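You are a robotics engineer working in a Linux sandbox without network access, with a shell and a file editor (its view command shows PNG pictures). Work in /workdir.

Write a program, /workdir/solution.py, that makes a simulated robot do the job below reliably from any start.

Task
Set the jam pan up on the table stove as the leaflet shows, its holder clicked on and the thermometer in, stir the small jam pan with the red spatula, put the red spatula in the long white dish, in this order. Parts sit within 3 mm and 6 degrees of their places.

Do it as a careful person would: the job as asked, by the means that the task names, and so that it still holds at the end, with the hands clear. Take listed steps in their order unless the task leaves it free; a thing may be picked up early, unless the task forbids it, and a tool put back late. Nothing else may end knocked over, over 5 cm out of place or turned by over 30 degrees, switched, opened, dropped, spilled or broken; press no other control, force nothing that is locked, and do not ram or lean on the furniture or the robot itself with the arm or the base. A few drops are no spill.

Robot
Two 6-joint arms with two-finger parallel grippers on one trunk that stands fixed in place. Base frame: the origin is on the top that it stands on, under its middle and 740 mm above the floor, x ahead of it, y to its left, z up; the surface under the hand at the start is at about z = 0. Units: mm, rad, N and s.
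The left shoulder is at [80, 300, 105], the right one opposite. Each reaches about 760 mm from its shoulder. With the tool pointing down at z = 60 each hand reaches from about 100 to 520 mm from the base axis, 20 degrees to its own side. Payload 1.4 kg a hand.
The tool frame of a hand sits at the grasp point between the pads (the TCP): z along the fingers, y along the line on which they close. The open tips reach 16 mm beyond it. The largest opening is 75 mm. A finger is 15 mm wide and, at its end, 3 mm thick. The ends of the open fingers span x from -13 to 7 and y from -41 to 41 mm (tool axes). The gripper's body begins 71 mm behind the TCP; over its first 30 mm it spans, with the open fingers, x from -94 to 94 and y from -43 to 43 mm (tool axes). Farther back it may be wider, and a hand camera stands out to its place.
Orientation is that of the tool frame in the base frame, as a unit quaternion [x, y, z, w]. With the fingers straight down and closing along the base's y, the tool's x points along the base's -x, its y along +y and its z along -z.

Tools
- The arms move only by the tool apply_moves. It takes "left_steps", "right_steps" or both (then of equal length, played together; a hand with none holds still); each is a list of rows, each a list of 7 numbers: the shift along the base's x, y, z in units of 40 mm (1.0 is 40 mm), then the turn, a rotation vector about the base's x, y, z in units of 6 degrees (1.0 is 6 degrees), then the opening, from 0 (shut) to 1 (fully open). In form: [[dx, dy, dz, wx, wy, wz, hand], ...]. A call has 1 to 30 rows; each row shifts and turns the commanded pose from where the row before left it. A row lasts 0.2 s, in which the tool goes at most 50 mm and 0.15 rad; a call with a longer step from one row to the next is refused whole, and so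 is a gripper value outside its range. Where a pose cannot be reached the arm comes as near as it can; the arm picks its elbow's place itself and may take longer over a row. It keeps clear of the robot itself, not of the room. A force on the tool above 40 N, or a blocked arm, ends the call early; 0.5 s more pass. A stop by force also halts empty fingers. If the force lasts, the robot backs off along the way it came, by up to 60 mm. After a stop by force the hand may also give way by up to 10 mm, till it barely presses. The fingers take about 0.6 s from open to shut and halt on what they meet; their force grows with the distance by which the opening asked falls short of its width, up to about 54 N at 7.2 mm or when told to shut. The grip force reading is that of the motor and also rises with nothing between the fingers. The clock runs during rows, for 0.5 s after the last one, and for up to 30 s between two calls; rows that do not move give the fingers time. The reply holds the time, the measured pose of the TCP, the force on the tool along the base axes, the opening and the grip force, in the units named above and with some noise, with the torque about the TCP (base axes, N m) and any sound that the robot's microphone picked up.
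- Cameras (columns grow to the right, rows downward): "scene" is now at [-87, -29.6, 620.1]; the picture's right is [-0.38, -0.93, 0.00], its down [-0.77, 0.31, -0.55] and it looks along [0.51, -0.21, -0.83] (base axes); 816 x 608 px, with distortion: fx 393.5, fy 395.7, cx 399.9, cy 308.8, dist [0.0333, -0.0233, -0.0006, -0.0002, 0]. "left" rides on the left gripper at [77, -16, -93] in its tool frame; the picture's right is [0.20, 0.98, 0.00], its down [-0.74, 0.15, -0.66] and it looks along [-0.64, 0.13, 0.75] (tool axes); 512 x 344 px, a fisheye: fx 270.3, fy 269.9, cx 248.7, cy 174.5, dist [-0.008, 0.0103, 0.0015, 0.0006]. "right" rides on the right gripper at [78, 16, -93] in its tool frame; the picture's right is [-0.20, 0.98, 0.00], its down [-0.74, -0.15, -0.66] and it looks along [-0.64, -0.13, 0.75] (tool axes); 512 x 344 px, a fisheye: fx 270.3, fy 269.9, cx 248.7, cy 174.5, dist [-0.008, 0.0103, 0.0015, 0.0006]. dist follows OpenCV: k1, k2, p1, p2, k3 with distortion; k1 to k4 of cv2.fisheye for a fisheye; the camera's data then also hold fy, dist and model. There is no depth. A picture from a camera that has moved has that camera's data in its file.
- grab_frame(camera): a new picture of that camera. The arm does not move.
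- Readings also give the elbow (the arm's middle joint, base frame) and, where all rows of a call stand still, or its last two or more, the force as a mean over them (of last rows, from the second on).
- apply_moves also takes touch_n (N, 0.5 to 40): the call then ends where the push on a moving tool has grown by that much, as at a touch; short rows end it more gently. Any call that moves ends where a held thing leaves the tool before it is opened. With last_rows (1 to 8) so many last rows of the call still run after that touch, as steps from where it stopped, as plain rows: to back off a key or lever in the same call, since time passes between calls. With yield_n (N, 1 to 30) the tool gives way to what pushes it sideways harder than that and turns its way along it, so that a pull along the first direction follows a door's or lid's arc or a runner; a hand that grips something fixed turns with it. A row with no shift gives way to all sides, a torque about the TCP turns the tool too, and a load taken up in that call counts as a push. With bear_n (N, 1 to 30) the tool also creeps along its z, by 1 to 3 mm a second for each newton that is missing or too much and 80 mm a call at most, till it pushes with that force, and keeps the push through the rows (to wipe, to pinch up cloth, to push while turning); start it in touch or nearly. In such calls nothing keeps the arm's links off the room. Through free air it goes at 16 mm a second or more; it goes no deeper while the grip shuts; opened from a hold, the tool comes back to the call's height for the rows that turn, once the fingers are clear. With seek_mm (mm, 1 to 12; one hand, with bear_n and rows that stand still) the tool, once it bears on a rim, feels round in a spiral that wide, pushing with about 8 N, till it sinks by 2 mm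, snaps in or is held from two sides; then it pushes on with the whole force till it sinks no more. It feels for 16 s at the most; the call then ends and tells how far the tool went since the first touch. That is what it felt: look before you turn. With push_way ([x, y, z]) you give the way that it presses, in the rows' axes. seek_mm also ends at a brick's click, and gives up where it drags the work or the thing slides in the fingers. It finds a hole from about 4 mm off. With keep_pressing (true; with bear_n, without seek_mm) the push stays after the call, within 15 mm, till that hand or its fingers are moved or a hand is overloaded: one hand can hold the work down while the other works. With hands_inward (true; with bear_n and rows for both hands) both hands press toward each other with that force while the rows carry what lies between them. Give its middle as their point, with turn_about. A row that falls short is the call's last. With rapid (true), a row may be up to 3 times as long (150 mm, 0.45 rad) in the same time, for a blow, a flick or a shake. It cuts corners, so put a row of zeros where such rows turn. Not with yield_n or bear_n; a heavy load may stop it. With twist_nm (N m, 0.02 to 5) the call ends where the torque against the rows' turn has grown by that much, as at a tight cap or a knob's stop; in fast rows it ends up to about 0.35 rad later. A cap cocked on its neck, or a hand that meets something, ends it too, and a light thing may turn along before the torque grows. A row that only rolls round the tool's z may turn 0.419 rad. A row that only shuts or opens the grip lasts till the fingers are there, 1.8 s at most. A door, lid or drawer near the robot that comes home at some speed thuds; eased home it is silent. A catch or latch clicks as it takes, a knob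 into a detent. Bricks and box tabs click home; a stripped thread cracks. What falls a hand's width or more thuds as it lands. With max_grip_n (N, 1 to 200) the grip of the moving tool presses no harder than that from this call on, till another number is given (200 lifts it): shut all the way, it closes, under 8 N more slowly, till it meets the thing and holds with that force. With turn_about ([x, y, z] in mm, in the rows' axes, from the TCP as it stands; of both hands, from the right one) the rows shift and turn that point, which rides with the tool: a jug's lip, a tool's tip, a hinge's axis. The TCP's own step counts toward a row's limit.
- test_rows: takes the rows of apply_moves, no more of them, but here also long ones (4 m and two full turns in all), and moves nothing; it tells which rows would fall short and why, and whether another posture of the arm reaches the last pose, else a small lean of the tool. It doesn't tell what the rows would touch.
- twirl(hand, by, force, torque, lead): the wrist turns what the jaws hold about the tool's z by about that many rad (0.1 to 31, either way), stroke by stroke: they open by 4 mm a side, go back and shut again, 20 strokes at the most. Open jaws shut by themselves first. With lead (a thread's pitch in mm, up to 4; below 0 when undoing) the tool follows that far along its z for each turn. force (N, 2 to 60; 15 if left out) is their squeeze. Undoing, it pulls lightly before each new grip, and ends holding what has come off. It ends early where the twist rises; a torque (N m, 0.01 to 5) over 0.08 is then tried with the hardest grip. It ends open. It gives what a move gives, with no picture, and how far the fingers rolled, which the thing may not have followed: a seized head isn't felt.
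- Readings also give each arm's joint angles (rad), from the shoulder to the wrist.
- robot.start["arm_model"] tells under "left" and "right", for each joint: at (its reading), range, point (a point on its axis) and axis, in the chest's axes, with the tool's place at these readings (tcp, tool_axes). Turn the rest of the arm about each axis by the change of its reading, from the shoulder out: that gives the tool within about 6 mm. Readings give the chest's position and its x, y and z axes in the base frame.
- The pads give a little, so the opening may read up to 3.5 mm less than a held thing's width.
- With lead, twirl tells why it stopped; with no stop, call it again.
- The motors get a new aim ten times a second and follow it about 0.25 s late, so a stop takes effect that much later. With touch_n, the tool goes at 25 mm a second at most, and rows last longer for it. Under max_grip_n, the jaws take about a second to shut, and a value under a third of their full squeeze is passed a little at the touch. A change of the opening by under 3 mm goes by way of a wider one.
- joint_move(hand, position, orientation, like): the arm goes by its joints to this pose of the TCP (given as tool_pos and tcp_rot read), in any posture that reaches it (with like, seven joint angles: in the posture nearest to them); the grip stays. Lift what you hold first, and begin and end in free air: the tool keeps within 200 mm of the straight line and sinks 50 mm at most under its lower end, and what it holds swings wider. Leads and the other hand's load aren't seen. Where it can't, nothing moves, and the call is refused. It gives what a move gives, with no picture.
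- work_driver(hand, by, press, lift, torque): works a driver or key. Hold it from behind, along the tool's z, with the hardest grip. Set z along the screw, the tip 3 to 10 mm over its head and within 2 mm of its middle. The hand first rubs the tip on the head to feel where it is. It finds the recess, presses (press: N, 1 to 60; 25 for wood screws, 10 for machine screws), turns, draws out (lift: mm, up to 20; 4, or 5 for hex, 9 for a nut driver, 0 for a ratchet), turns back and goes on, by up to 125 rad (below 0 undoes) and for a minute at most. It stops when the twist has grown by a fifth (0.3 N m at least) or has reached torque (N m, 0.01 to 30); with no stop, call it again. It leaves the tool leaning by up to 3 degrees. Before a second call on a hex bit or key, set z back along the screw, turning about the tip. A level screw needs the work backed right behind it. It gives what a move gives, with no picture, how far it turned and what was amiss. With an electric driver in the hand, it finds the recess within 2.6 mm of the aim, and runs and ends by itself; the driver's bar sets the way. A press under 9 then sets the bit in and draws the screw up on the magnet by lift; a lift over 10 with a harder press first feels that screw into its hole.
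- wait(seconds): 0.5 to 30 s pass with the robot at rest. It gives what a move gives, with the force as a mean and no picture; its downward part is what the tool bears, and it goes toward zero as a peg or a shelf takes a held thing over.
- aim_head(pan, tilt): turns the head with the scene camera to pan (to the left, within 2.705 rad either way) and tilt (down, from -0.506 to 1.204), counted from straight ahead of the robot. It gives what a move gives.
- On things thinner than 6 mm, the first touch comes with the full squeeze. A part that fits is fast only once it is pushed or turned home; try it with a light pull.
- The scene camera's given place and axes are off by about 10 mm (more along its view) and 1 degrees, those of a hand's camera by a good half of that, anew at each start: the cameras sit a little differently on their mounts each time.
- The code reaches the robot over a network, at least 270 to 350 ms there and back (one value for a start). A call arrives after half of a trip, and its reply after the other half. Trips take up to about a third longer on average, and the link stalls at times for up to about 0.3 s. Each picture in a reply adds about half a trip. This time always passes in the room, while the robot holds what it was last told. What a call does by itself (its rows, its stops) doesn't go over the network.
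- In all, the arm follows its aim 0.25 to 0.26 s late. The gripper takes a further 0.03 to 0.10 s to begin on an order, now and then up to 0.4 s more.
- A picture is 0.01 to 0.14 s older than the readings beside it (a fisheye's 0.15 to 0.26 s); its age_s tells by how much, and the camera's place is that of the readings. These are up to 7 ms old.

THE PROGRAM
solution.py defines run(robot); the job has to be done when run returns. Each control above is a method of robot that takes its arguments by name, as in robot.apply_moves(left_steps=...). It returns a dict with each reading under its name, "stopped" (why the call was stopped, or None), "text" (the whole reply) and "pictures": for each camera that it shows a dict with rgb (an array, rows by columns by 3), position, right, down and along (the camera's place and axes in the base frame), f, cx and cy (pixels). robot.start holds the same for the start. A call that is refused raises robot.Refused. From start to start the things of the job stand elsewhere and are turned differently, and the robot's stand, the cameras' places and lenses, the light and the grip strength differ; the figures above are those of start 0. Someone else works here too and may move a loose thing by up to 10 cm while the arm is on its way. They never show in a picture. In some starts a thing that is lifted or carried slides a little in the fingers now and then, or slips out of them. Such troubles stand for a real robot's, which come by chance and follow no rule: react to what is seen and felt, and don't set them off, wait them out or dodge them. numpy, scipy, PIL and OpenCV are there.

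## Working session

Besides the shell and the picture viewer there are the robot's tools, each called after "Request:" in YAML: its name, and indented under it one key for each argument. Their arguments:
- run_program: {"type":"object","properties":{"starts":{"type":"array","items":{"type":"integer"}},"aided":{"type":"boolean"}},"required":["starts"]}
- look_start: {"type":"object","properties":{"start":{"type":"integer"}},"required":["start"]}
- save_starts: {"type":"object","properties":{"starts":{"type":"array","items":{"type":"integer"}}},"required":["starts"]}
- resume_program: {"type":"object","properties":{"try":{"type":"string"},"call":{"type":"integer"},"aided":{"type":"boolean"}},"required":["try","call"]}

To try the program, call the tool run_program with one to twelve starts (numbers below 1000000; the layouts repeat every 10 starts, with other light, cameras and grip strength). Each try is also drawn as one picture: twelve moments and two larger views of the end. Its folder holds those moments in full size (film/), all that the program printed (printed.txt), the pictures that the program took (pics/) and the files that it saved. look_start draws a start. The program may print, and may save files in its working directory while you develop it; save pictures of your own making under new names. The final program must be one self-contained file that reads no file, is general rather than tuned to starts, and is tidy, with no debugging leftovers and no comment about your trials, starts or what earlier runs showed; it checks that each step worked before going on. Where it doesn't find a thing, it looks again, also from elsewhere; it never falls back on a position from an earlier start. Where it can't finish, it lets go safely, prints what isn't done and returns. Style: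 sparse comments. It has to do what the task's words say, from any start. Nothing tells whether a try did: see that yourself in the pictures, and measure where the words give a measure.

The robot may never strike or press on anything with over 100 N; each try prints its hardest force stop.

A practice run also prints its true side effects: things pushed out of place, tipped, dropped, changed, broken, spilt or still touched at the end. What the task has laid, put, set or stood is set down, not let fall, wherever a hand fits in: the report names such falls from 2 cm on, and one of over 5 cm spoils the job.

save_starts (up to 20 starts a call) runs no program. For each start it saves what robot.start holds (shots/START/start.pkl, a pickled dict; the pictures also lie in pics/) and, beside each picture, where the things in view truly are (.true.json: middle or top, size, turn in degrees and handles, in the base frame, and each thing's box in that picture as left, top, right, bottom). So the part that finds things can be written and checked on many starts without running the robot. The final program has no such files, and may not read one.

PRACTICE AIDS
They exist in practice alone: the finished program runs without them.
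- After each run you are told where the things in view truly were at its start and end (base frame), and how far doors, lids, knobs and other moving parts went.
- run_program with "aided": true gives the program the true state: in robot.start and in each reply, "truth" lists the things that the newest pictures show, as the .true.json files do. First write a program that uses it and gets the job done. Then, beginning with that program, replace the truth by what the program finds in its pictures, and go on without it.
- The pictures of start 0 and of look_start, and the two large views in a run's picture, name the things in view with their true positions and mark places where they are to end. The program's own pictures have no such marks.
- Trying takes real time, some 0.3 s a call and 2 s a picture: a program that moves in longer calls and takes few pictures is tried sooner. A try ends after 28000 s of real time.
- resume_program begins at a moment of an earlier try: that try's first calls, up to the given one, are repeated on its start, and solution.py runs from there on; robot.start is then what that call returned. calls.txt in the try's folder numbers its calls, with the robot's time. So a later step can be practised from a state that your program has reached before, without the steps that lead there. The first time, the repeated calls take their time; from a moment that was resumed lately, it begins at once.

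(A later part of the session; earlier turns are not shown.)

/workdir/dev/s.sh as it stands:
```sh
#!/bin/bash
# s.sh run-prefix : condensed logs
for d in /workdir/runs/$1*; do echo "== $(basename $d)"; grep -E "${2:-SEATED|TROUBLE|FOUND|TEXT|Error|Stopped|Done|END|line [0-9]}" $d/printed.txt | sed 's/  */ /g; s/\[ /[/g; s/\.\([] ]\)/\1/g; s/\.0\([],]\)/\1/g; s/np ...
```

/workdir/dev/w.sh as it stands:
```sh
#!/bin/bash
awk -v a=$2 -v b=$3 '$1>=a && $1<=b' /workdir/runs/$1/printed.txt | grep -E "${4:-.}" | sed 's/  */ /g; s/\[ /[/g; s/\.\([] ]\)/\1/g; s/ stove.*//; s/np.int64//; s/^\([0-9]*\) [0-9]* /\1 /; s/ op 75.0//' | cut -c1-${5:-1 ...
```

```bash
cd /workdir && cat src/p4_find.py; cat dev/x_drop.py; ps aux | grep sv2 | head
```

```text
# Finding things

CELL, GRAIN = 50, 2.5
TABLE = np.stack(np.meshgrid(-100 + GRAIN * np.arange(9 * CELL), -1125 + GRAIN * np.arange(16 * CELL), indexing="ij"), -1)


def ground(world, point, name):
    """The height of what a thing at a point would lie on."""
    if name in ("stove", "dish"):
        return 0.0
    for other, top in (("stove", PLATE), ("dish", DISH_FLOOR)):
        if other in world.local and (np.abs(xf(inv(world[other]), point)[0]) < MESH[other].corners.max(0))[:2].all():
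            return top
    return BOARD


def edge_maps(shot, height, paints):
    """Seen from straight above: how well each spot passes for the border of a paint, in each of 16 directions."""
    Q = xf(inv(shot.T), np.dstack([TABLE, np.full(TABLE.shape[:2], height)])[2::5, 2::5])
    size = TABLE.shape[1::-1]
    uv = shot.lens(Q)
    blind = ~shot.inside(Q) | shot.under_arm(Q) | shot.under_gripper(uv)
    blind = cv2.resize(np.uint8(blind), size, interpolation=cv2.INTER_NEAREST) > 0
    lab = cv2.remap(shot.lab, cv2.resize(np.float32(uv), size), None, cv2.INTER_LINEAR)
    contrast = cv2.morphologyEx(lab, cv2.MORPH_GRADIENT, np.ones((3, 3))) ** 2 @ np.ones(3, np.float32)
    contrast /= contrast + 30
    tones, maps = tone(lab), []
    for paint in paints:
        like = likeness(tones, *PAINTS[paint])
        down, across = (cv2.Sobel(like, -1, dx, 1 - dx, ksize=5) / 44 * contrast for dx in (0, 1))
        for a in circle(16):
            step = -np.cos(a) * down - np.sin(a) * across - np.abs(np.sin(a) * down - np.cos(a) * across) * 0.5
            step = cv2.blur(cv2.dilate(np.sqrt(np.float32(step).clip(0, 1)), np.ones((3, 3))), (3, 3))
            maps.append(np.where(blind, 60, 255 * step).astype(np.uint8))
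    return np.array(maps)


def guesses(world, shot, name, near):
    """Scored poses at which a thing's silhouette fits a picture."""
    mesh, eye, pad = MESH[name], shot.T[:3, 3], 2 * CELL
    paints = np.unique(mesh.paints)
    base = ground(world, np.zeros(3) if near is None else near, name)
    lying = [shift(z=PARTS[name].stand) @ rests(name)[0], *(shift(z=-2) @ rests(name) if name in world.fallen else [])]
    height = base + xf(lying[0], mesh.middle)[0, 2]
    maps = np.pad(edge_maps(shot, height, paints), ((0, 0), (pad, pad), (pad, pad)))
    windows = np.lib.stride_tricks.sliding_window_view(maps, (CELL, CELL), (1, 2))
    span = 2 * PI / PARTS[name].symmetry
    turns = np.concatenate([turn(UP, np.arange(0, span, 7 / mesh.radius)) @ T for T in lying])
    turns[:, :2, 3] -= xf(turns, mesh.middle[None])[:, 0, :2]
    found = []
    for i, j in product(range(CELL, 7 * CELL, CELL), range(2 * CELL, 14 * CELL, CELL)):
        centre = np.r_[TABLE[i + CELL // 2, j + CELL // 2], base]
        if near is not None and norm((centre - near)[:2]) > 230:
            continue
        if unit(eye - centre)[2] < 0.3 or not shot.inside(xf(inv(shot.T), centre), -40)[0]:
            continue
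        for T in shift(*centre) @ turns:
            P, D, N, paint = mesh.edge_points(xf(inv(T), eye)[0], 0.004, 110)
            rim = N.any(1)
            rays, D, N = xf(T, P[rim]) - eye, D[rim] @ T[:3, :3].T, N[rim] @ T[:3, :3].T
            at = (eye[:2] + rays[:, :2] * (height - eye[2]) / rays[:, 2:] - centre[:2]) / GRAIN
            at = np.rint(at).clip(-pad, pad).astype(int) + [i + pad, j + pad]
            out = np.cross(rays, D)
            out *= np.sign(np.sum(out * N, 1))[:, None]
            way = np.rint(np.arctan2(out[:, 1], out[:, 0]) * 8 / PI).astype(int) % 16
            score = windows[16 * np.searchsorted(paints, paint[rim]) + way, at[:, 0], at[:, 1]].sum(0, np.uint16)
            best = np.array(np.unravel_index(score.argmax(), score.shape))
            found.append((score.max() / rim.sum(), shift(*(best - CELL // 2) * GRAIN) @ T))
    found = sorted(found, key=lambda item: -item[0])[:40]
    rays = [xf(T, mesh.middle)[0] - eye for _, T in found]
    return [(score, shot, shift(*ray * (ground(world, eye + ray, name) - base) / ray[2]) @ T)
            for (score, T), ray in zip(found, rays)]


def agreement(world, shots, name, T):
    """How well some pictures agree on a thing near a pose; with the refined pose and the best picture and fit."""
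    trial, views = deepcopy(world), []
    trial.enter(name, T, 7, 300 / MESH[name].radius)
    for shot in shots:
        fit = trial.measure(trial.recall(shot), name, False)
        if fit:
            views.append((merit(name, fit, min), fit.cover ** 2, shot, fit))
            if merit(name, fit, min) > 0.6 and fit.cover > 0.3:
                trial.believe(shot, name, fit)
    total = sum(m * w for m, w, *_ in views) / (sum(w for _, w, *_ in views) + 0.2)
    return total, trial[name], *max(views, key=lambda view: view[0] * view[1], default=[])[2:]


def locate(world, shots, name, near=None, hunches=()):
    """Looks for a thing at some poses and all over some pictures, and enters it where they agree on it."""
    skin, radius = MESH[name].skin, MESH[name].radius
    found = [guess for shot in shots for guess in guesses(world, world.recall(shot), name, near)]
    others = set(world.things()) - {name, "pan", "dish", *world.riders(name)}
    tried, verdicts = [], [agreement(world, shots, name, T) for T in hunches]
    for _, shot, T in sorted(found, key=lambda guess: -guess[0]):
        if (any(apart(T, K, skin) < 0.3 * radius for K in tried)
                or any(np.mean(gap_to(other, xf(inv(world[other]) @ T, skin)) < 0) > 0.1 for other in others)):
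            continue
        tried.append(T)
        verdicts.append(agreement(world, dict.fromkeys([shot, *shots]), name, T))
        if len(tried) > 30 if name in world.fallen else len(tried) > 10 or verdicts[-1][0] > 0.95 and name not in LONG:
            break
    verdicts = [verdict for verdict in verdicts if verdict[0] > 0.66]
    if verdicts:
        _, T, shot, fit = max(verdicts, key=lambda verdict: verdict[0])
        world.enter(name, T, 15, 600 / radius)
        world.believe(world.recall(shot), name, fit)
    world.recall(shots[-1])
    return bool(verdicts)


def colours(world, shot, name, spots, screens=()):
    """The colours of spots on a thing; NaN where they are hidden."""
    Q = xf(world.relative(shot.camera, name)[0], spots)
    uv = np.float32(shot.lens(Q))
    hidden = np.any([~shot.inside(Q), shot.under_arm(Q), shot.under_gripper(uv), *(behind(Q, tris) for tris in screens)], 0)
    return np.where(hidden[:, None], np.nan, cv2.remap(shot.lab, uv[None], None, cv2.INTER_LINEAR)[0])


def red_in_dish(world, shot):
    """How many square millimetres of the dish's inside show red."""
    spots = np.array(list(product(range(-135, 136, 5), range(-40, 41, 5), [8])))
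    return 25 * np.sum(likeness(tone(colours(world, shot, "dish", spots)), *PAINTS["red"]) > 0.4)


def jam_is_plain(world, shot):
    """Whether the jam is in view and shows no more sugar."""
    spots = np.array([(x, y, 25) for x, y in product(range(-36, 37, 3), repeat=2) if np.hypot(x, y) < 38])
    redness = tone(colours(world, shot, "pan", spots, world.screens(shot, None)))[:, 1]
    return np.mean(redness > 0.7) > max(0.87 * np.isfinite(redness).mean(), 0.35)


def notch_votes(world, shot):
    """How much the crown's top stands out from its neighbourhood, all round its edge."""
    probe = np.array(list(product(np.linspace(-4.5, 4.5, 13), (-22, -23.5, -25), [16.3])))
    spots = np.concatenate(xf(turn(UP, circle(72)), probe))
    colour = colours(world, shot, "crown", spots, world.screens(shot, "crown")).reshape(72, -1, 3).mean(1)
    votes = np.sum((colour - np.roll(colour, 5, 0)) * (colour - np.roll(colour, -5, 0)), 1)
    return gaussian_filter1d(np.nan_to_num(votes).clip(0) ** 0.5, 1, mode="wrap")


def turn_votes(world, shot, name):
    """How much a picture speaks for each of the turns in which a thing's body looks the same."""
    if name == "crown":
        return notch_votes(world, shot)
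    T, screens, votes = world.relative(shot.camera, name)[0], world.screens(shot, name), []
    for spin in turn(UP, circle(PARTS[name].symmetry)):
        outline = Outline(shot, MESH[name], T @ spin, screens, 2500)
        marked = np.isin(outline.paints, ["white", "black", "red"])
        r, quality = outline.offsets(1.5) if marked.any() else np.zeros((2, outline.count))
        votes.append(np.sum((quality * np.exp(-0.5 * (r / 1.3) ** 2) - 0.25)[marked]))
    return np.array(votes)


def review(world, shots, names, former=None):
    """Refines things by pictures, and tells by knob, ribs and notch which way stove, pan and crown face."""
    votes = {}
    for shot in shots:
        for name in {"stove", "pan", "crown"} & set(world.observe(world.recall(shot), names)):
            votes[name] = votes.get(name, 0) + turn_votes(world, shot, name)
    for name, tally in votes.items():
        spins = circle(len(tally))
        if name in (former or {}):
            tally = tally + 2 * np.cos(heading(world[name]) + spins - heading(former[name]))
        world.attach(name, world.parent[name], 0, 3 * (name == "crown"), spins[tally.argmax()])


DROPS=dict(DROPS)
XR=np.random.default_rng(int(abs(hash(str(DROPS)))%1000))
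@hook(Cook,'take')
def _(old,C,name,hand,k):
    W=C.world;free=not W.holder_of(name);old(C,name,hand,k)
    if free and W.holder_of(name) and DROPS.get(name,0)>0:
        DROPS[name]-=1;A=C.arms[hand]
        A.glide(shift(*XR.normal(0,14,2)*(XR.random()<.7),XR.uniform(-12,5))@W[hand],.5)
        A.grip(W.opening[hand]+6);raise Trouble('INJECTED '+name)
@hook(Cook,'search')
def _(old,C,name):
    t0=time.process_time()
    try: old(C,name)
    finally:
        t=SPY.truth.get(TRUE[name][0]);W=C.world
        if t: say('FOUND?',W.middle(name).round(),'tilt %.0f'%(np.arccos(W[name][2,2]*.9999)/DEG),'TRUE',t['centre'],t['yaw'],t['tilt'],t['foot_top_z'],'cpu %.0f'%(time.process_time()-t0))
agent     7962  0.0  0.0   4320  2660 ?        S    09:13   0:00 grep sv2
```

Request:
resume_program:
  try: "021_start66"
  call: 127
  aided: true

```text
start 66: the program ran to its end; ended at 456 s after 135 calls; force stops 0; side effects: none; picture: runs/023_start66/film.png
truly, at the start (base frame, mm): table stove middle [385.0, -279.0, 36.0], turned -81.0 degrees; brass burner crown middle [357.0, -496.0, 18.0], turned -22.0 degrees; small burner lid middle [452.0, -499.0, 20.0], turned 178.0 degrees; pan support middle [249.0, 91.0, 32.0], turned 14.0 degrees; small jam pan middle [481.0, 85.0, 48.0], turned -90.0 degrees; sugar thermometer middle [358.0, -676.0, 28.0], turned -92.0 degrees; thermometer holder middle [249.0, -493.0, 40.0], turned -92.0 degrees; red spatula middle [354.0, -591.0, 28.0], turned -92.0 degrees; stove dish top [595.0, -630.0, 4.0], turned -90.0 degrees; blue t-shirt middle [353.0, 310.0, 32.0], its own corners (two of the hem, then the upper outer ends) [[350.0, 389.0, 1.0], [358.0, 317.0, 1.0], [256.0, 261.0, 1.0], [431.0,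 365.0, 1.0]], the middle of its top edge [332.0, 226.0, 5.0], 20% lying open; tool board middle [364.0, -576.0, 20.0], turned -92.0 degrees; green jar cloth middle [628.0, 315.0, 15.0], its own corners [[594.0, 358.0, 3.0], [609.0, 224.0, 35.0], [683.0, 219.0, 10.0], [699.0, 363.0, 1.0]], 39% lying open; pan board middle [390.0, 60.0, 5.0], turned -90.0 degrees; checked tea towel middle [330.0, -828.0, 26.0], its own corners [[342.0, -760.0, 1.0], [235.0, -794.0, 1.0], [270.0, -888.0, 1.0], [355.0, -780.0, 38.0]], 21% lying open
truly, at the end (base frame, mm): table stove middle [385.0, -279.0, 36.0], turned -81.0 degrees; brass burner crown middle [390.0, -278.0, 64.0], turned -82.0 degrees; small burner lid middle [390.0, -279.0, 74.0], turned -152.0 degrees; pan support middle [392.0, -278.0, 78.0], turned -81.0 degrees; small jam pan middle [395.0, -278.0, 130.0], turned -81.0 degrees; sugar thermometer middle [358.0, -676.0, 28.0], turned -92.0 degrees; thermometer holder middle [341.0, -498.0, 24.0], turned 106.0 degrees; red spatula middle [353.0, -591.0, 28.0], turned -92.0 degrees; stove dish top [595.0, -630.0, 4.0], turned -90.0 degrees; tool board middle [364.0, -577.0, 20.0], turned -92.0 degrees; pan board middle [390.0, 60.0, 5.0], turned -90.0 degrees; blue t-shirt middle [354.0, 310.0, 32.0], its own corners (two of the hem, then the upper outer ends) [[350.0, 389.0, 1.0], [358.0, 317.0, 1.0], [256.0, 261.0, 1.0], [431.0, 365.0, 1.0]], the middle of its top edge [332.0, 226.0, 5.0], 20% lying open; long white dish middle [595.0, -630.0, 8.0], turned -90.0 degrees; checked tea towel middle [330.0, -828.0, 26.0], its own corners [[342.0, -760.0, 1.0], [235.0, -794.0, 1.0], [270.0, -888.0, 1.0], [355.0, -780.0, 38.0]], 21% lying open; table stove leaflet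 middle [670.0, -255.0, 133.0], turned -90.0 degrees; green jar cloth middle [628.0, 315.0, 15.0], its own corners [[594.0, 358.0, 3.0], [609.0, 224.0, 35.0], [683.0, 219.0, 10.0], [699.0, 363.0, 1.0]], 39% lying open
```

```bash
cd /workdir && dev/s.sh 023 "PLAN|TROUBLE|FOUND|TEXT|Error|Stopped|line [0-9]" | cut -c1-220
```

```text
== 023_start66
127 PLAN holder ('take', 'right', (5))
140 TROUBLE INJECTED holder
149 FOUND holder [253.2 -495.8 25.4 5.8 -6.9 -91.8]
149 FOUND? [251 -496 41] tilt 8 TRUE [248, -492, 39] -92.0 7 [21, 57] cpu 4
149 PLAN holder ('take', 'right', (5))
161 TROUBLE INJECTED holder
169 FOUND holder [254.6 -492.4 24.3 7 -6.5 -92.1]
169 FOUND? [252 -492 40] tilt 9 TRUE [248, -490, 39] -92.0 7 [21, 57] cpu 4
169 PLAN holder ('take', 'right', (5))
183 TROUBLE INJECTED holder
191 FOUND holder [242.2 -426.4 13.7 -72 -62.7 71.8]
191 FOUND? [226 -425 15] tilt 87 TRUE [221, -421, 14] 92.0 90 [0, 28] cpu 5
191 PLAN holder ('take', 'right', (65))
203 TROUBLE INJECTED holder
211 FOUND holder [235.6 -413.5 12.8 -67.2 -73.4 74.2]
211 FOUND? [219 -415 13] tilt 90 TRUE [217, -411, 14] 97.0 90 [0, 28] cpu 5
211 PLAN holder ('take', 'right', (107))
224 TROUBLE INJECTED holder
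232 FOUND holder [229.8 -416.5 15.6 -71.4 -69.3 71.7]
232 FOUND? [214 -417 16] tilt 91 TRUE [212, -413, 14] 91.0 90 [0, 28] cpu 5
232 PLAN holder ('take', 'right', (87))
242 PLAN holder ('rest', 'right', (226))
253 PLAN holder ('take', 'right', (67))
Stopped because the holder is not where it was Not done: seat the holder, check the pan's place, seat the thermometer, stir the jam, put the spatula in the dish, check th
```

View /workdir/runs/023_start66/film.png

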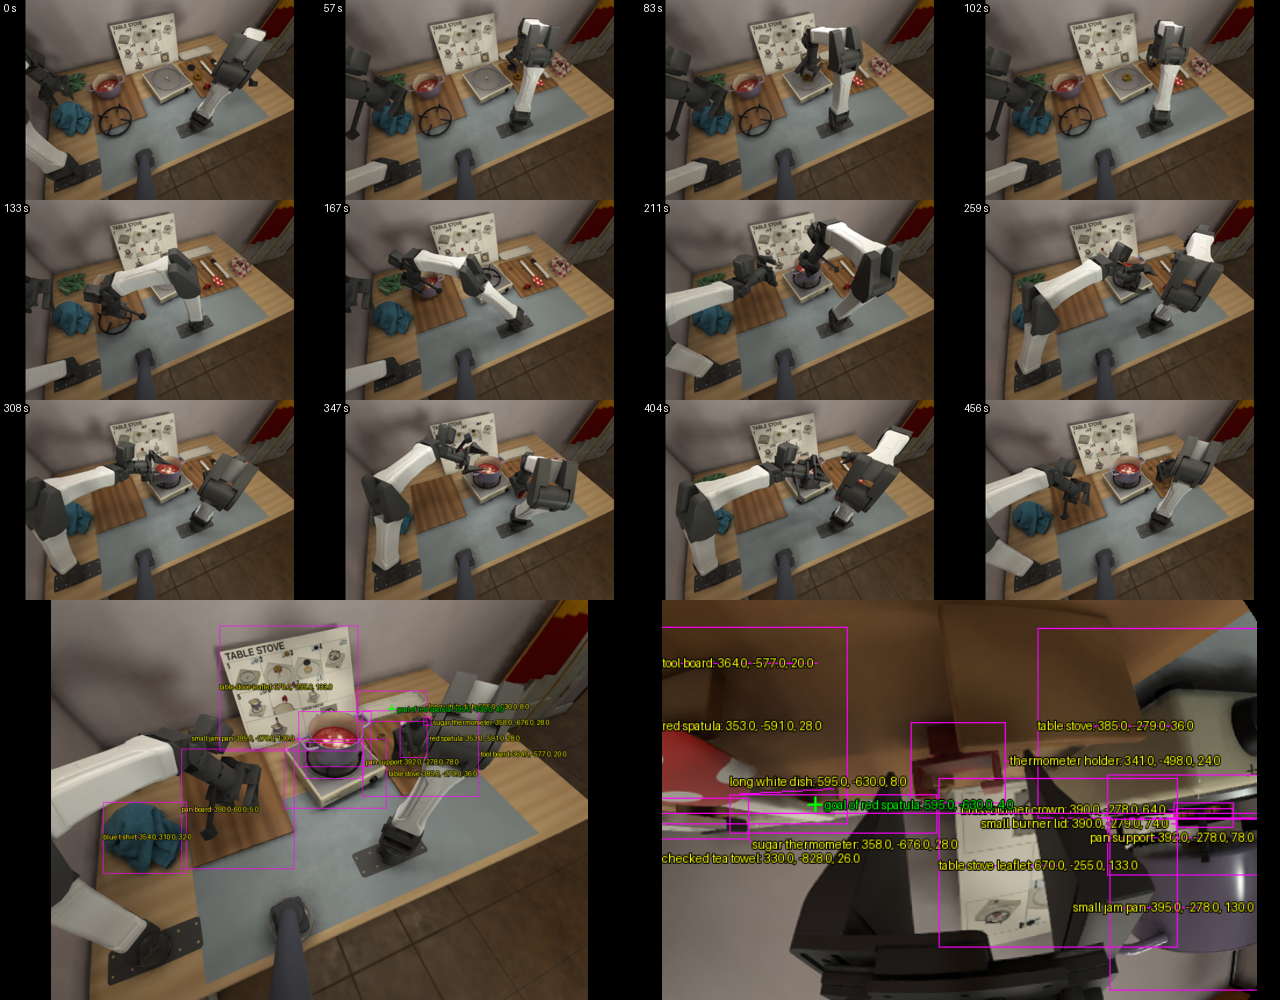

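```bash
cd /workdir && dev/w.sh 023_start66 230 270 . 200 | head -120; cat dev/o1
```

```text
232 see#34 scene holde --
232 see#34 left holde 1.04/1.00 d2.7
232 see#34 right holde 1.15/1.00 d0.2
232 FOUND holder [229.8 -416.5 15.6 -71.4 -69.3 71.7]
232 FOUND? [214 -417 16] tilt 91 TRUE [212.0, -413.0, 14.0] 91.0 90 [0.0, 28.0] cpu 5
232 PLAN holder ('take', 'right', (87))
233 go l 10 [299 22 90] off [-4 1.4 -1.6] F [3 -4 2]
234 go r 9 [213 -402 82] off [-1.8 2.2 -2.1] F [2 -2 2] op 49.5
235 see#35 right holde 1.23/1.00 d2.6
236 go r 4 [217 -416 56] off [1.2 0.6 1.7] F [1 1 2] op 49.5
237 see#36 right holde 1.35/1.00 d0.7
237 steer 2 calls [-0.7 -1.2 1.9 0.2 0.1 -0.4]
238 go r 4 [217 -426 31] off [0.7 0.4 -0.3] F [1 2 2] op 49.5
239 see#37 right holde 0.97/1.00 d0.9
239 steer 2 calls [-0.9 -0.1 -0.2 0.4 0.1 0.1]
240 grip right (0, 200) 27.3 59.6
241 go r 5 [215 -426 58] off [-1.4 0.5 -2.3] F [1 -0 -2] op 27.3
242 see#38 right holde 1.02/0.91 d1.0
242 PLAN holder ('rest', 'right', (226))
243 go r 7 [347 -515 66] off [-3.6 -3.7 -1.2] F [-5 1 -2] op 27.3
244 see#39 right holde 0.98/0.91 d0.2
245 go r 2 [347 -508 50] off [-2.6 2.9 -2.6] F [-1 -1 1] op 27.3
246 go r 1 [355 -515 59] off [5.3 -3.5 6.8] F [-4 2 -1] op 27.3
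247 go r 2 [353 -512 55] off [2.9 -0.3 2.9] F [1 -1 2] op 27.3
248 see#40 right holde 1.02/0.91 d0.0
248 steer 4 calls [2 -2.7 2.3 0.4 0.4 0.3]
249 go r 4 [348 -511 40] off [-2.1 0.3 2.9] F [1 0 8] op 27.3
250 see#41 right holde 0.98/0.91 d0.0
251 grip right (47.3,) 47.3 0.1
252 go r 5 [343 -494 81] off [-0.4 1.4 -2.1] F [-2 -1 -4] op 47.3
253 see#42 right holde 1.38/1.00 d1.5
253 PLAN holder ('take', 'right', (67))
254 go r 15 [299 -516 79] off [-0.6 -1.1 1 ] F [2 -2 1] op 58.3
255 see#43 right holde 1.26/1.00 d1.6
256 go r 4 [320 -506 56] off [0.4 2.7 -1.1] F [-1 -1 2] op 58.3
257 go r 5 [319 -510 56] off [-1.4 -0.7 -1.5] F [-0 4 -0] op 58.3
258 see#44 right holde 0.73/1.00 d0.8
258 steer 3 calls [-2.7 0.4 -0.4 0.1 0.1 0.6]
259 go r 4 [337 -504 39] off [0.1 0.3 -0.2] F [-0 -1 2] op 58.3
260 see#45 right holde --
261 see#46 scene holde --
262 see#47 left holde --
262 steer 4 calls [0 -0.4 -0.3 0.3 0.1 0.5]
262 END cpu 35
019_start20 47s
019_start22 47s
019_start25 57s
019_start28 53s
019_start31 65s
019_start34 70s crown MISSING
020_start40 60s
020_start41 57s
020_start42 51s thermometer MISSING
020_start44 50s
020_start45 61s
020_start48 48s
021_start102 50s thermometer MISSING
021_start115 46s
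021_start1238 43s
021_start2344 49s
021_start34561 50s
021_start456780 52s
021_start53 62s
```

```bash
cd /workdir && cat src/p2_parts.py
```

```text
# Shapes

class Mesh:
    """Closed triangle pieces, each with a paint, and the edges that a camera can see on them."""

    def __init__(self, *pieces):
        tris, ends, normals, paints, areas = [], [], [], [], Counter()
        for V, F, paint in pieces:
            V, where = np.unique(np.round(V, 4), axis=0, return_inverse=True)
            F = where.ravel()[F]
            N = np.cross(V[F[:, 1]] - V[F[:, 0]], V[F[:, 2]] - V[F[:, 0]])
            F, N = F[norm(N, axis=1) > 1e-6], N[norm(N, axis=1) > 1e-6]
            if np.sum(N * V[F[:, 0]]) < 0:
                F, N = F[:, ::-1], -N
            E = np.sort(np.concatenate([F[:, [0, 1]], F[:, [1, 2]], F[:, [2, 0]]]), axis=1)
            order = np.lexsort(E.T)
            E, N = E[order], unit(np.tile(N, (3, 1)))[order]
            i = np.flatnonzero((E[1:] == E[:-1]).all(1) & (np.sum(N[1:] * N[:-1], 1) < 0.9999))
            tris.append(V[F])
            ends.append(V[E[i]])
            normals.append(np.stack([N[i], N[i + 1]], 1))
            paints += [paint] * len(i)
            areas[paint] += norm(np.cross(*np.diff(V[F.T], axis=0)), axis=1).sum()
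        self.tris, self.ends, self.normals = np.concatenate(tris), np.concatenate(ends), np.concatenate(normals)
        self.paints = np.array(paints)
        self.coats = [paint for paint, area in areas.items() if area > 0.1 * sum(areas.values())]
        self.sharp = np.sum(self.normals[:, 0] * self.normals[:, 1], 1) < 0.6
        self.corners = np.unique(self.ends.reshape(-1, 3), axis=0)
        self.middle = (self.corners.min(0) + self.corners.max(0)) / 2
        self.radius = norm(self.corners - self.middle, axis=1).max()
        dense = np.concatenate(np.linspace(self.ends[:, 0], self.ends[:, 1], 12))
        self.skin = dense[np.unique(dense // (self.radius / 5), axis=0, return_index=True)[1]]

    def edge_points(self, eye, spacing, most):
        """Points, directions, outward normals (zero on creases) and paints of the edges that face the eye."""
        a, b = self.ends[:, 0], self.ends[:, 1]
        front = np.einsum("ijk,ik->ij", self.normals, eye - a) > 0
        rim = front[:, 0] != front[:, 1]
        i = np.flatnonzero(rim | (self.sharp & front.all(1)))
        seen = norm(unit(a[i] - eye) - unit(b[i] - eye), axis=1)
        seen /= max(spacing, seen.sum() / most)
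        total = np.r_[0, np.cumsum(seen)]
        at = np.arange(0.5, total[-1])
        k = np.searchsorted(total, at) - 1
        part, i = (at - total[k]) / seen[k], i[k]
        return (a[i] + part[:, None] * (b[i] - a[i]), unit(b[i] - a[i]), self.normals[i].sum(1) * rim[i, None],
                self.paints[i])


def loft(sections, paint, closed=False):
    S = np.asarray(sections, float)
    n, m = S.shape[:2]
    i, j = np.meshgrid(np.arange(n if closed else n - 1), np.arange(m), indexing="ij")
    a, b, c, d = (((i + di) % n * m + (j + dj) % m).ravel() for di, dj in ((0, 0), (0, 1), (1, 1), (1, 0)))
    F = [np.c_[a, b, c], np.c_[a, c, d]]
    if not closed:
        k = np.arange(1, m - 1)
        F += [np.c_[0 * k, k + 1, k], np.c_[0 * k, k, k + 1] + (n - 1) * m]
    return S.reshape(-1, 3), np.concatenate(F), paint


def lathe(profile, paint, n=48):
    return loft([[(r * np.cos(a), r * np.sin(a), z) for r, z in profile] for a in circle(n)], paint, True)


def slab(x0, x1, y0, y1, z):
    return [(x0, y0, z), (x1, y0, z), (x1, y1, z), (x0, y1, z)]


def box(x0, x1, y0, y1, z0, z1, paint):
    return loft([slab(x0, x1, y0, y1, z) for z in (z0, z1)], paint)


def rounded(hx, hy, r, z, n=4):
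    return [((hx - r) * sx + r * np.cos(a), (hy - r) * sy + r * np.sin(a), z)
            for k, (sx, sy) in enumerate(((1, 1), (-1, 1), (-1, -1), (1, -1)))
            for a in (k + np.linspace(0, 1, n)) * PI / 2]


def placed(piece, T):
    return xf(T, piece[0]), piece[1], piece[2]


def stove_mesh():
    top = 55.8
    body = [rounded(119.2 - inset, 119.2 - inset, 6 - inset, z) for inset, z in ((0, 10), (0, 49.4), (1.5, 52.9), (5, 54.4))]
    return Mesh(loft(body, "cream"), box(-110.6, 110.6, -110.6, 110.6, 40, top, "steel"),
                placed(lathe([(88.4, 57.7), (89.3, 60.7), (88.95, 59.2)], "steel", 32), turn(UP, PI / 32)),
                lathe([(0, top), (9.4, top), (9.4, top + 6.7), (8.4, top + 9.3), (0, top + 9.3)], "steel", 24),
                placed(lathe([(0, top), (2.2, top), (2.2, 68.5), (1, 72.5), (0, 72.5)], "white", 10), shift(0, -24.9)),
                placed(lathe([(0, 0), (13, 0), (12.6, 11), (0, 11)], "black", 20),
                       shift(72.5, -120.5, 29) @ turn(X_AXIS, PI / 2)))


def crown_mesh():
    gap = np.arcsin(5.9 / 28.8)
    outer = [(5.9, -20.2), *((28.8 * np.sin(a), -28.8 * np.cos(a)) for a in np.linspace(gap, 2 * PI - gap, 37)), (-5.9, -20.2)]
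    inner = [(10.5 * np.sin(a), -10.5 * np.cos(a)) for a in np.r_[0, 0.3, np.linspace(0.62, 2 * PI - 0.62, 39), -0.3]]
    outer = [(0, -20.2), (3, -20.2), *outer, (-3, -20.2)]
    return Mesh(loft([[(*i, 0), (*o, 0), (*o, 16.2), (*i, 16.2)] for o, i in zip(outer, inner)], "brass", True))


def support_mesh():
    prong = loft([[(a, -2.9, low), (a, 2.9, low), (b, 2.9, high), (b, -2.9, high)]
                  for a, low, b, high in ((82.4, 3, 86.5, 3), (82.4, 29, 86.5, 35.4), (36.5, 29, 36.5, 35.4))], "black")
    tip = loft([slab(79.9, 86.5, -2.9, 2.9, 35.4), slab(85.2, 86.5, -2.9, 2.9, 42.9)], "black")
    return Mesh(lathe([(80.7, 0), (88.2, 0), (88.2, 7.8), (80.7, 7.8)], "black"),
                *(placed(piece, T) for T in turn(UP, circle(4)) for piece in (prong, tip)))


def pan_mesh():
    path = np.array([(72, -29.1), (99.9, -23.6), (104.1, -21.4), (105.9, -17.6)])
    path = np.r_[path, path[::-1] * [1, -1]]
    ways = unit(np.diff(path, axis=0))
    ways = unit(np.r_[ways[:1], ways[1:] + ways[:-1], ways[-1:]])
    handle = loft([[(x + 4.2 * np.cos(a) * v, y - 4.2 * np.cos(a) * u, 68.2 + 4.2 * np.sin(a)) for a in circle(10)]
                   for (x, y), (u, v) in zip(path, ways)], "purple")
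    wall = [(0, 0), (68, 0.3), (73.4, 1.8), (76, 4.2), (76.8, 7.5), (77.6, 75), (75.2, 75), (73, 10), (66, 4), (0, 4)]
    bead = [(76.3 + 1.5 * np.cos(a), 75 + 1.5 * np.sin(a)) for a in circle(8)]
    rib = lathe([(0, 53), (2.8, 54), (2.8, 73.5), (0, 74.5)], "red", 10)
    return Mesh(lathe(wall, "purple"), lathe(bead, "purple"), handle, placed(handle, turn(UP, PI)),
                *(placed(rib, shift(x, 80, 0.6)) for x in (-12.7, 12.7)))


def holder_mesh():
    half = np.array([((9.1, -14.1), (9.1, -11.3)), ((17.9, -14.1), (15, -11.3)), ((17.9, 1.7), (15, -1.4))])
    sleeve = [[(*a, 0.3), (*b, 0.3), (*b, 28.1), (*a, 28.1)] for a, b in np.r_[half, half[::-1] * [-1, 1]]]
    clip = [[(-9, *a), (9, *a), (9, *b), (-9, *b)]
            for a, b in (((2, 16.8), (2, 32.2)), ((9.4, 16.8), (13.6, 32.2)), ((12.1, 2.2), (13.6, 2.2)))]
    return Mesh(loft(sleeve, "red"), loft(clip, "red"))


def thermometer_mesh():
    blade = [slab(-w, w, -t, t, z) for w, t, z in ((8.4, 1.5, 0), (14, 3.3, 10.8), (14, 3.3, 180))]
    return Mesh(loft(blade, "steel"), box(-11.6, 11.6, -3.6, 3.6, 12, 162.5, "white"),
                box(-14.6, 14.6, -5.5, 5.5, 168.5, 205, "black"))


def spatula_mesh():
    def ovals(*sizes):
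        return [[(w * np.cos(a), t * np.sin(a), z) for a in circle(12)] for w, t, z in sizes]
    return Mesh(loft(ovals((19.4, 1, 0), (25.4, 1.5, 7), (26.4, 3, 58.4), (12.3, 5, 79.8)), "red"),
                loft(ovals((9.8, 4.3, 70), (9.8, 4.3, 243), (4.2, 3.1, 250)), "white"))


def dish_mesh():
    return Mesh(loft([rounded(141, 41, 25, 0, 7), rounded(145, 45, 29, 15, 7)], "white"))


def finger_mesh(side):
    def section(z):
        inner, outer, back = 0.0447 * (14.8 - z) - 0.08, finger_thickness(z), finger_back(z)
        return [(6.97, side * inner, z), (6.9, side * outer, z), (back + 2, side * outer * 0.6, z), (back, side * inner, z)]
    return Mesh(loft([section(z) for z in (14.8, -11.8, -53.3, -75)], "black"))


def lid_mesh():
    profile = [(0, 0), (9, 0), (9, 6.1), (25.6, 6.1), (26.6, 7.1), (26.6, 13.3), (25.6, 14.3), (0, 15.7)]
    return Mesh(lathe(profile, "black", 36))


BOARD, PLATE, DISH_FLOOR = 10.0, 55.8, 4.0
# symmetry: the turns in which a body looks the same; stand: how high it is propped up on its board;
# slack: how far its height and tilt may differ from that (mm, degrees); clarity: the score of a true fit;
# bottoms: the sides on which it can lie.
Part = namedtuple("Part", "mesh symmetry stand slack clarity bottoms", defaults=[[-UP]])
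PARTS = {
    "stove": Part(stove_mesh(), 4, 0, (0.5, 0.15), 0.32),
    "pan": Part(pan_mesh(), 2, 0, (1.5, 0.7), 0.42),
    "support": Part(support_mesh(), 4, 0, (1.5, 1), 0.48),
    "spatula": Part(spatula_mesh(), 1, 12, (4, 1.5), 0.55, [Y_AXIS]),
    "lid": Part(lid_mesh(), 36, 1.5, (2, 2), 0.72),
    "dish": Part(dish_mesh(), 2, 0, (0.5, 0.2), 0.5),
    "thermometer": Part(thermometer_mesh(), 1, 11.5, (4, 1.5), 0.4, [Y_AXIS]),
    "crown": Part(crown_mesh(), 36, 0, (1.5, 1), 0.42),
    "holder": Part(holder_mesh(), 1, 13, (4, 4), 0.37,
                   [-UP, Y_AXIS, -Y_AXIS, (0, -1, 4), (4, 3, 0), (-4, 3, 0), X_AXIS, -X_AXIS])}
LONG = ("thermometer", "spatula")
MESH = {name: part.mesh for name, part in PARTS.items()}
FINGERS = {1: finger_mesh(1), -1: finger_mesh(-1)}
PALM = Mesh(box(-80, 14, -75, 75, -130, -58, "black"))


def rests(name):
    """The poses in which a thing can lie on the plane z = 0."""
    bottoms = unit(np.array(PARTS[name].bottoms))
    T = pose(rot(unit(np.cross(UP, bottoms)) * np.arccos(-bottoms[:, 2:])))
    return shift(z=-xf(T, MESH[name].corners)[..., 2].min(1)) @ T
```

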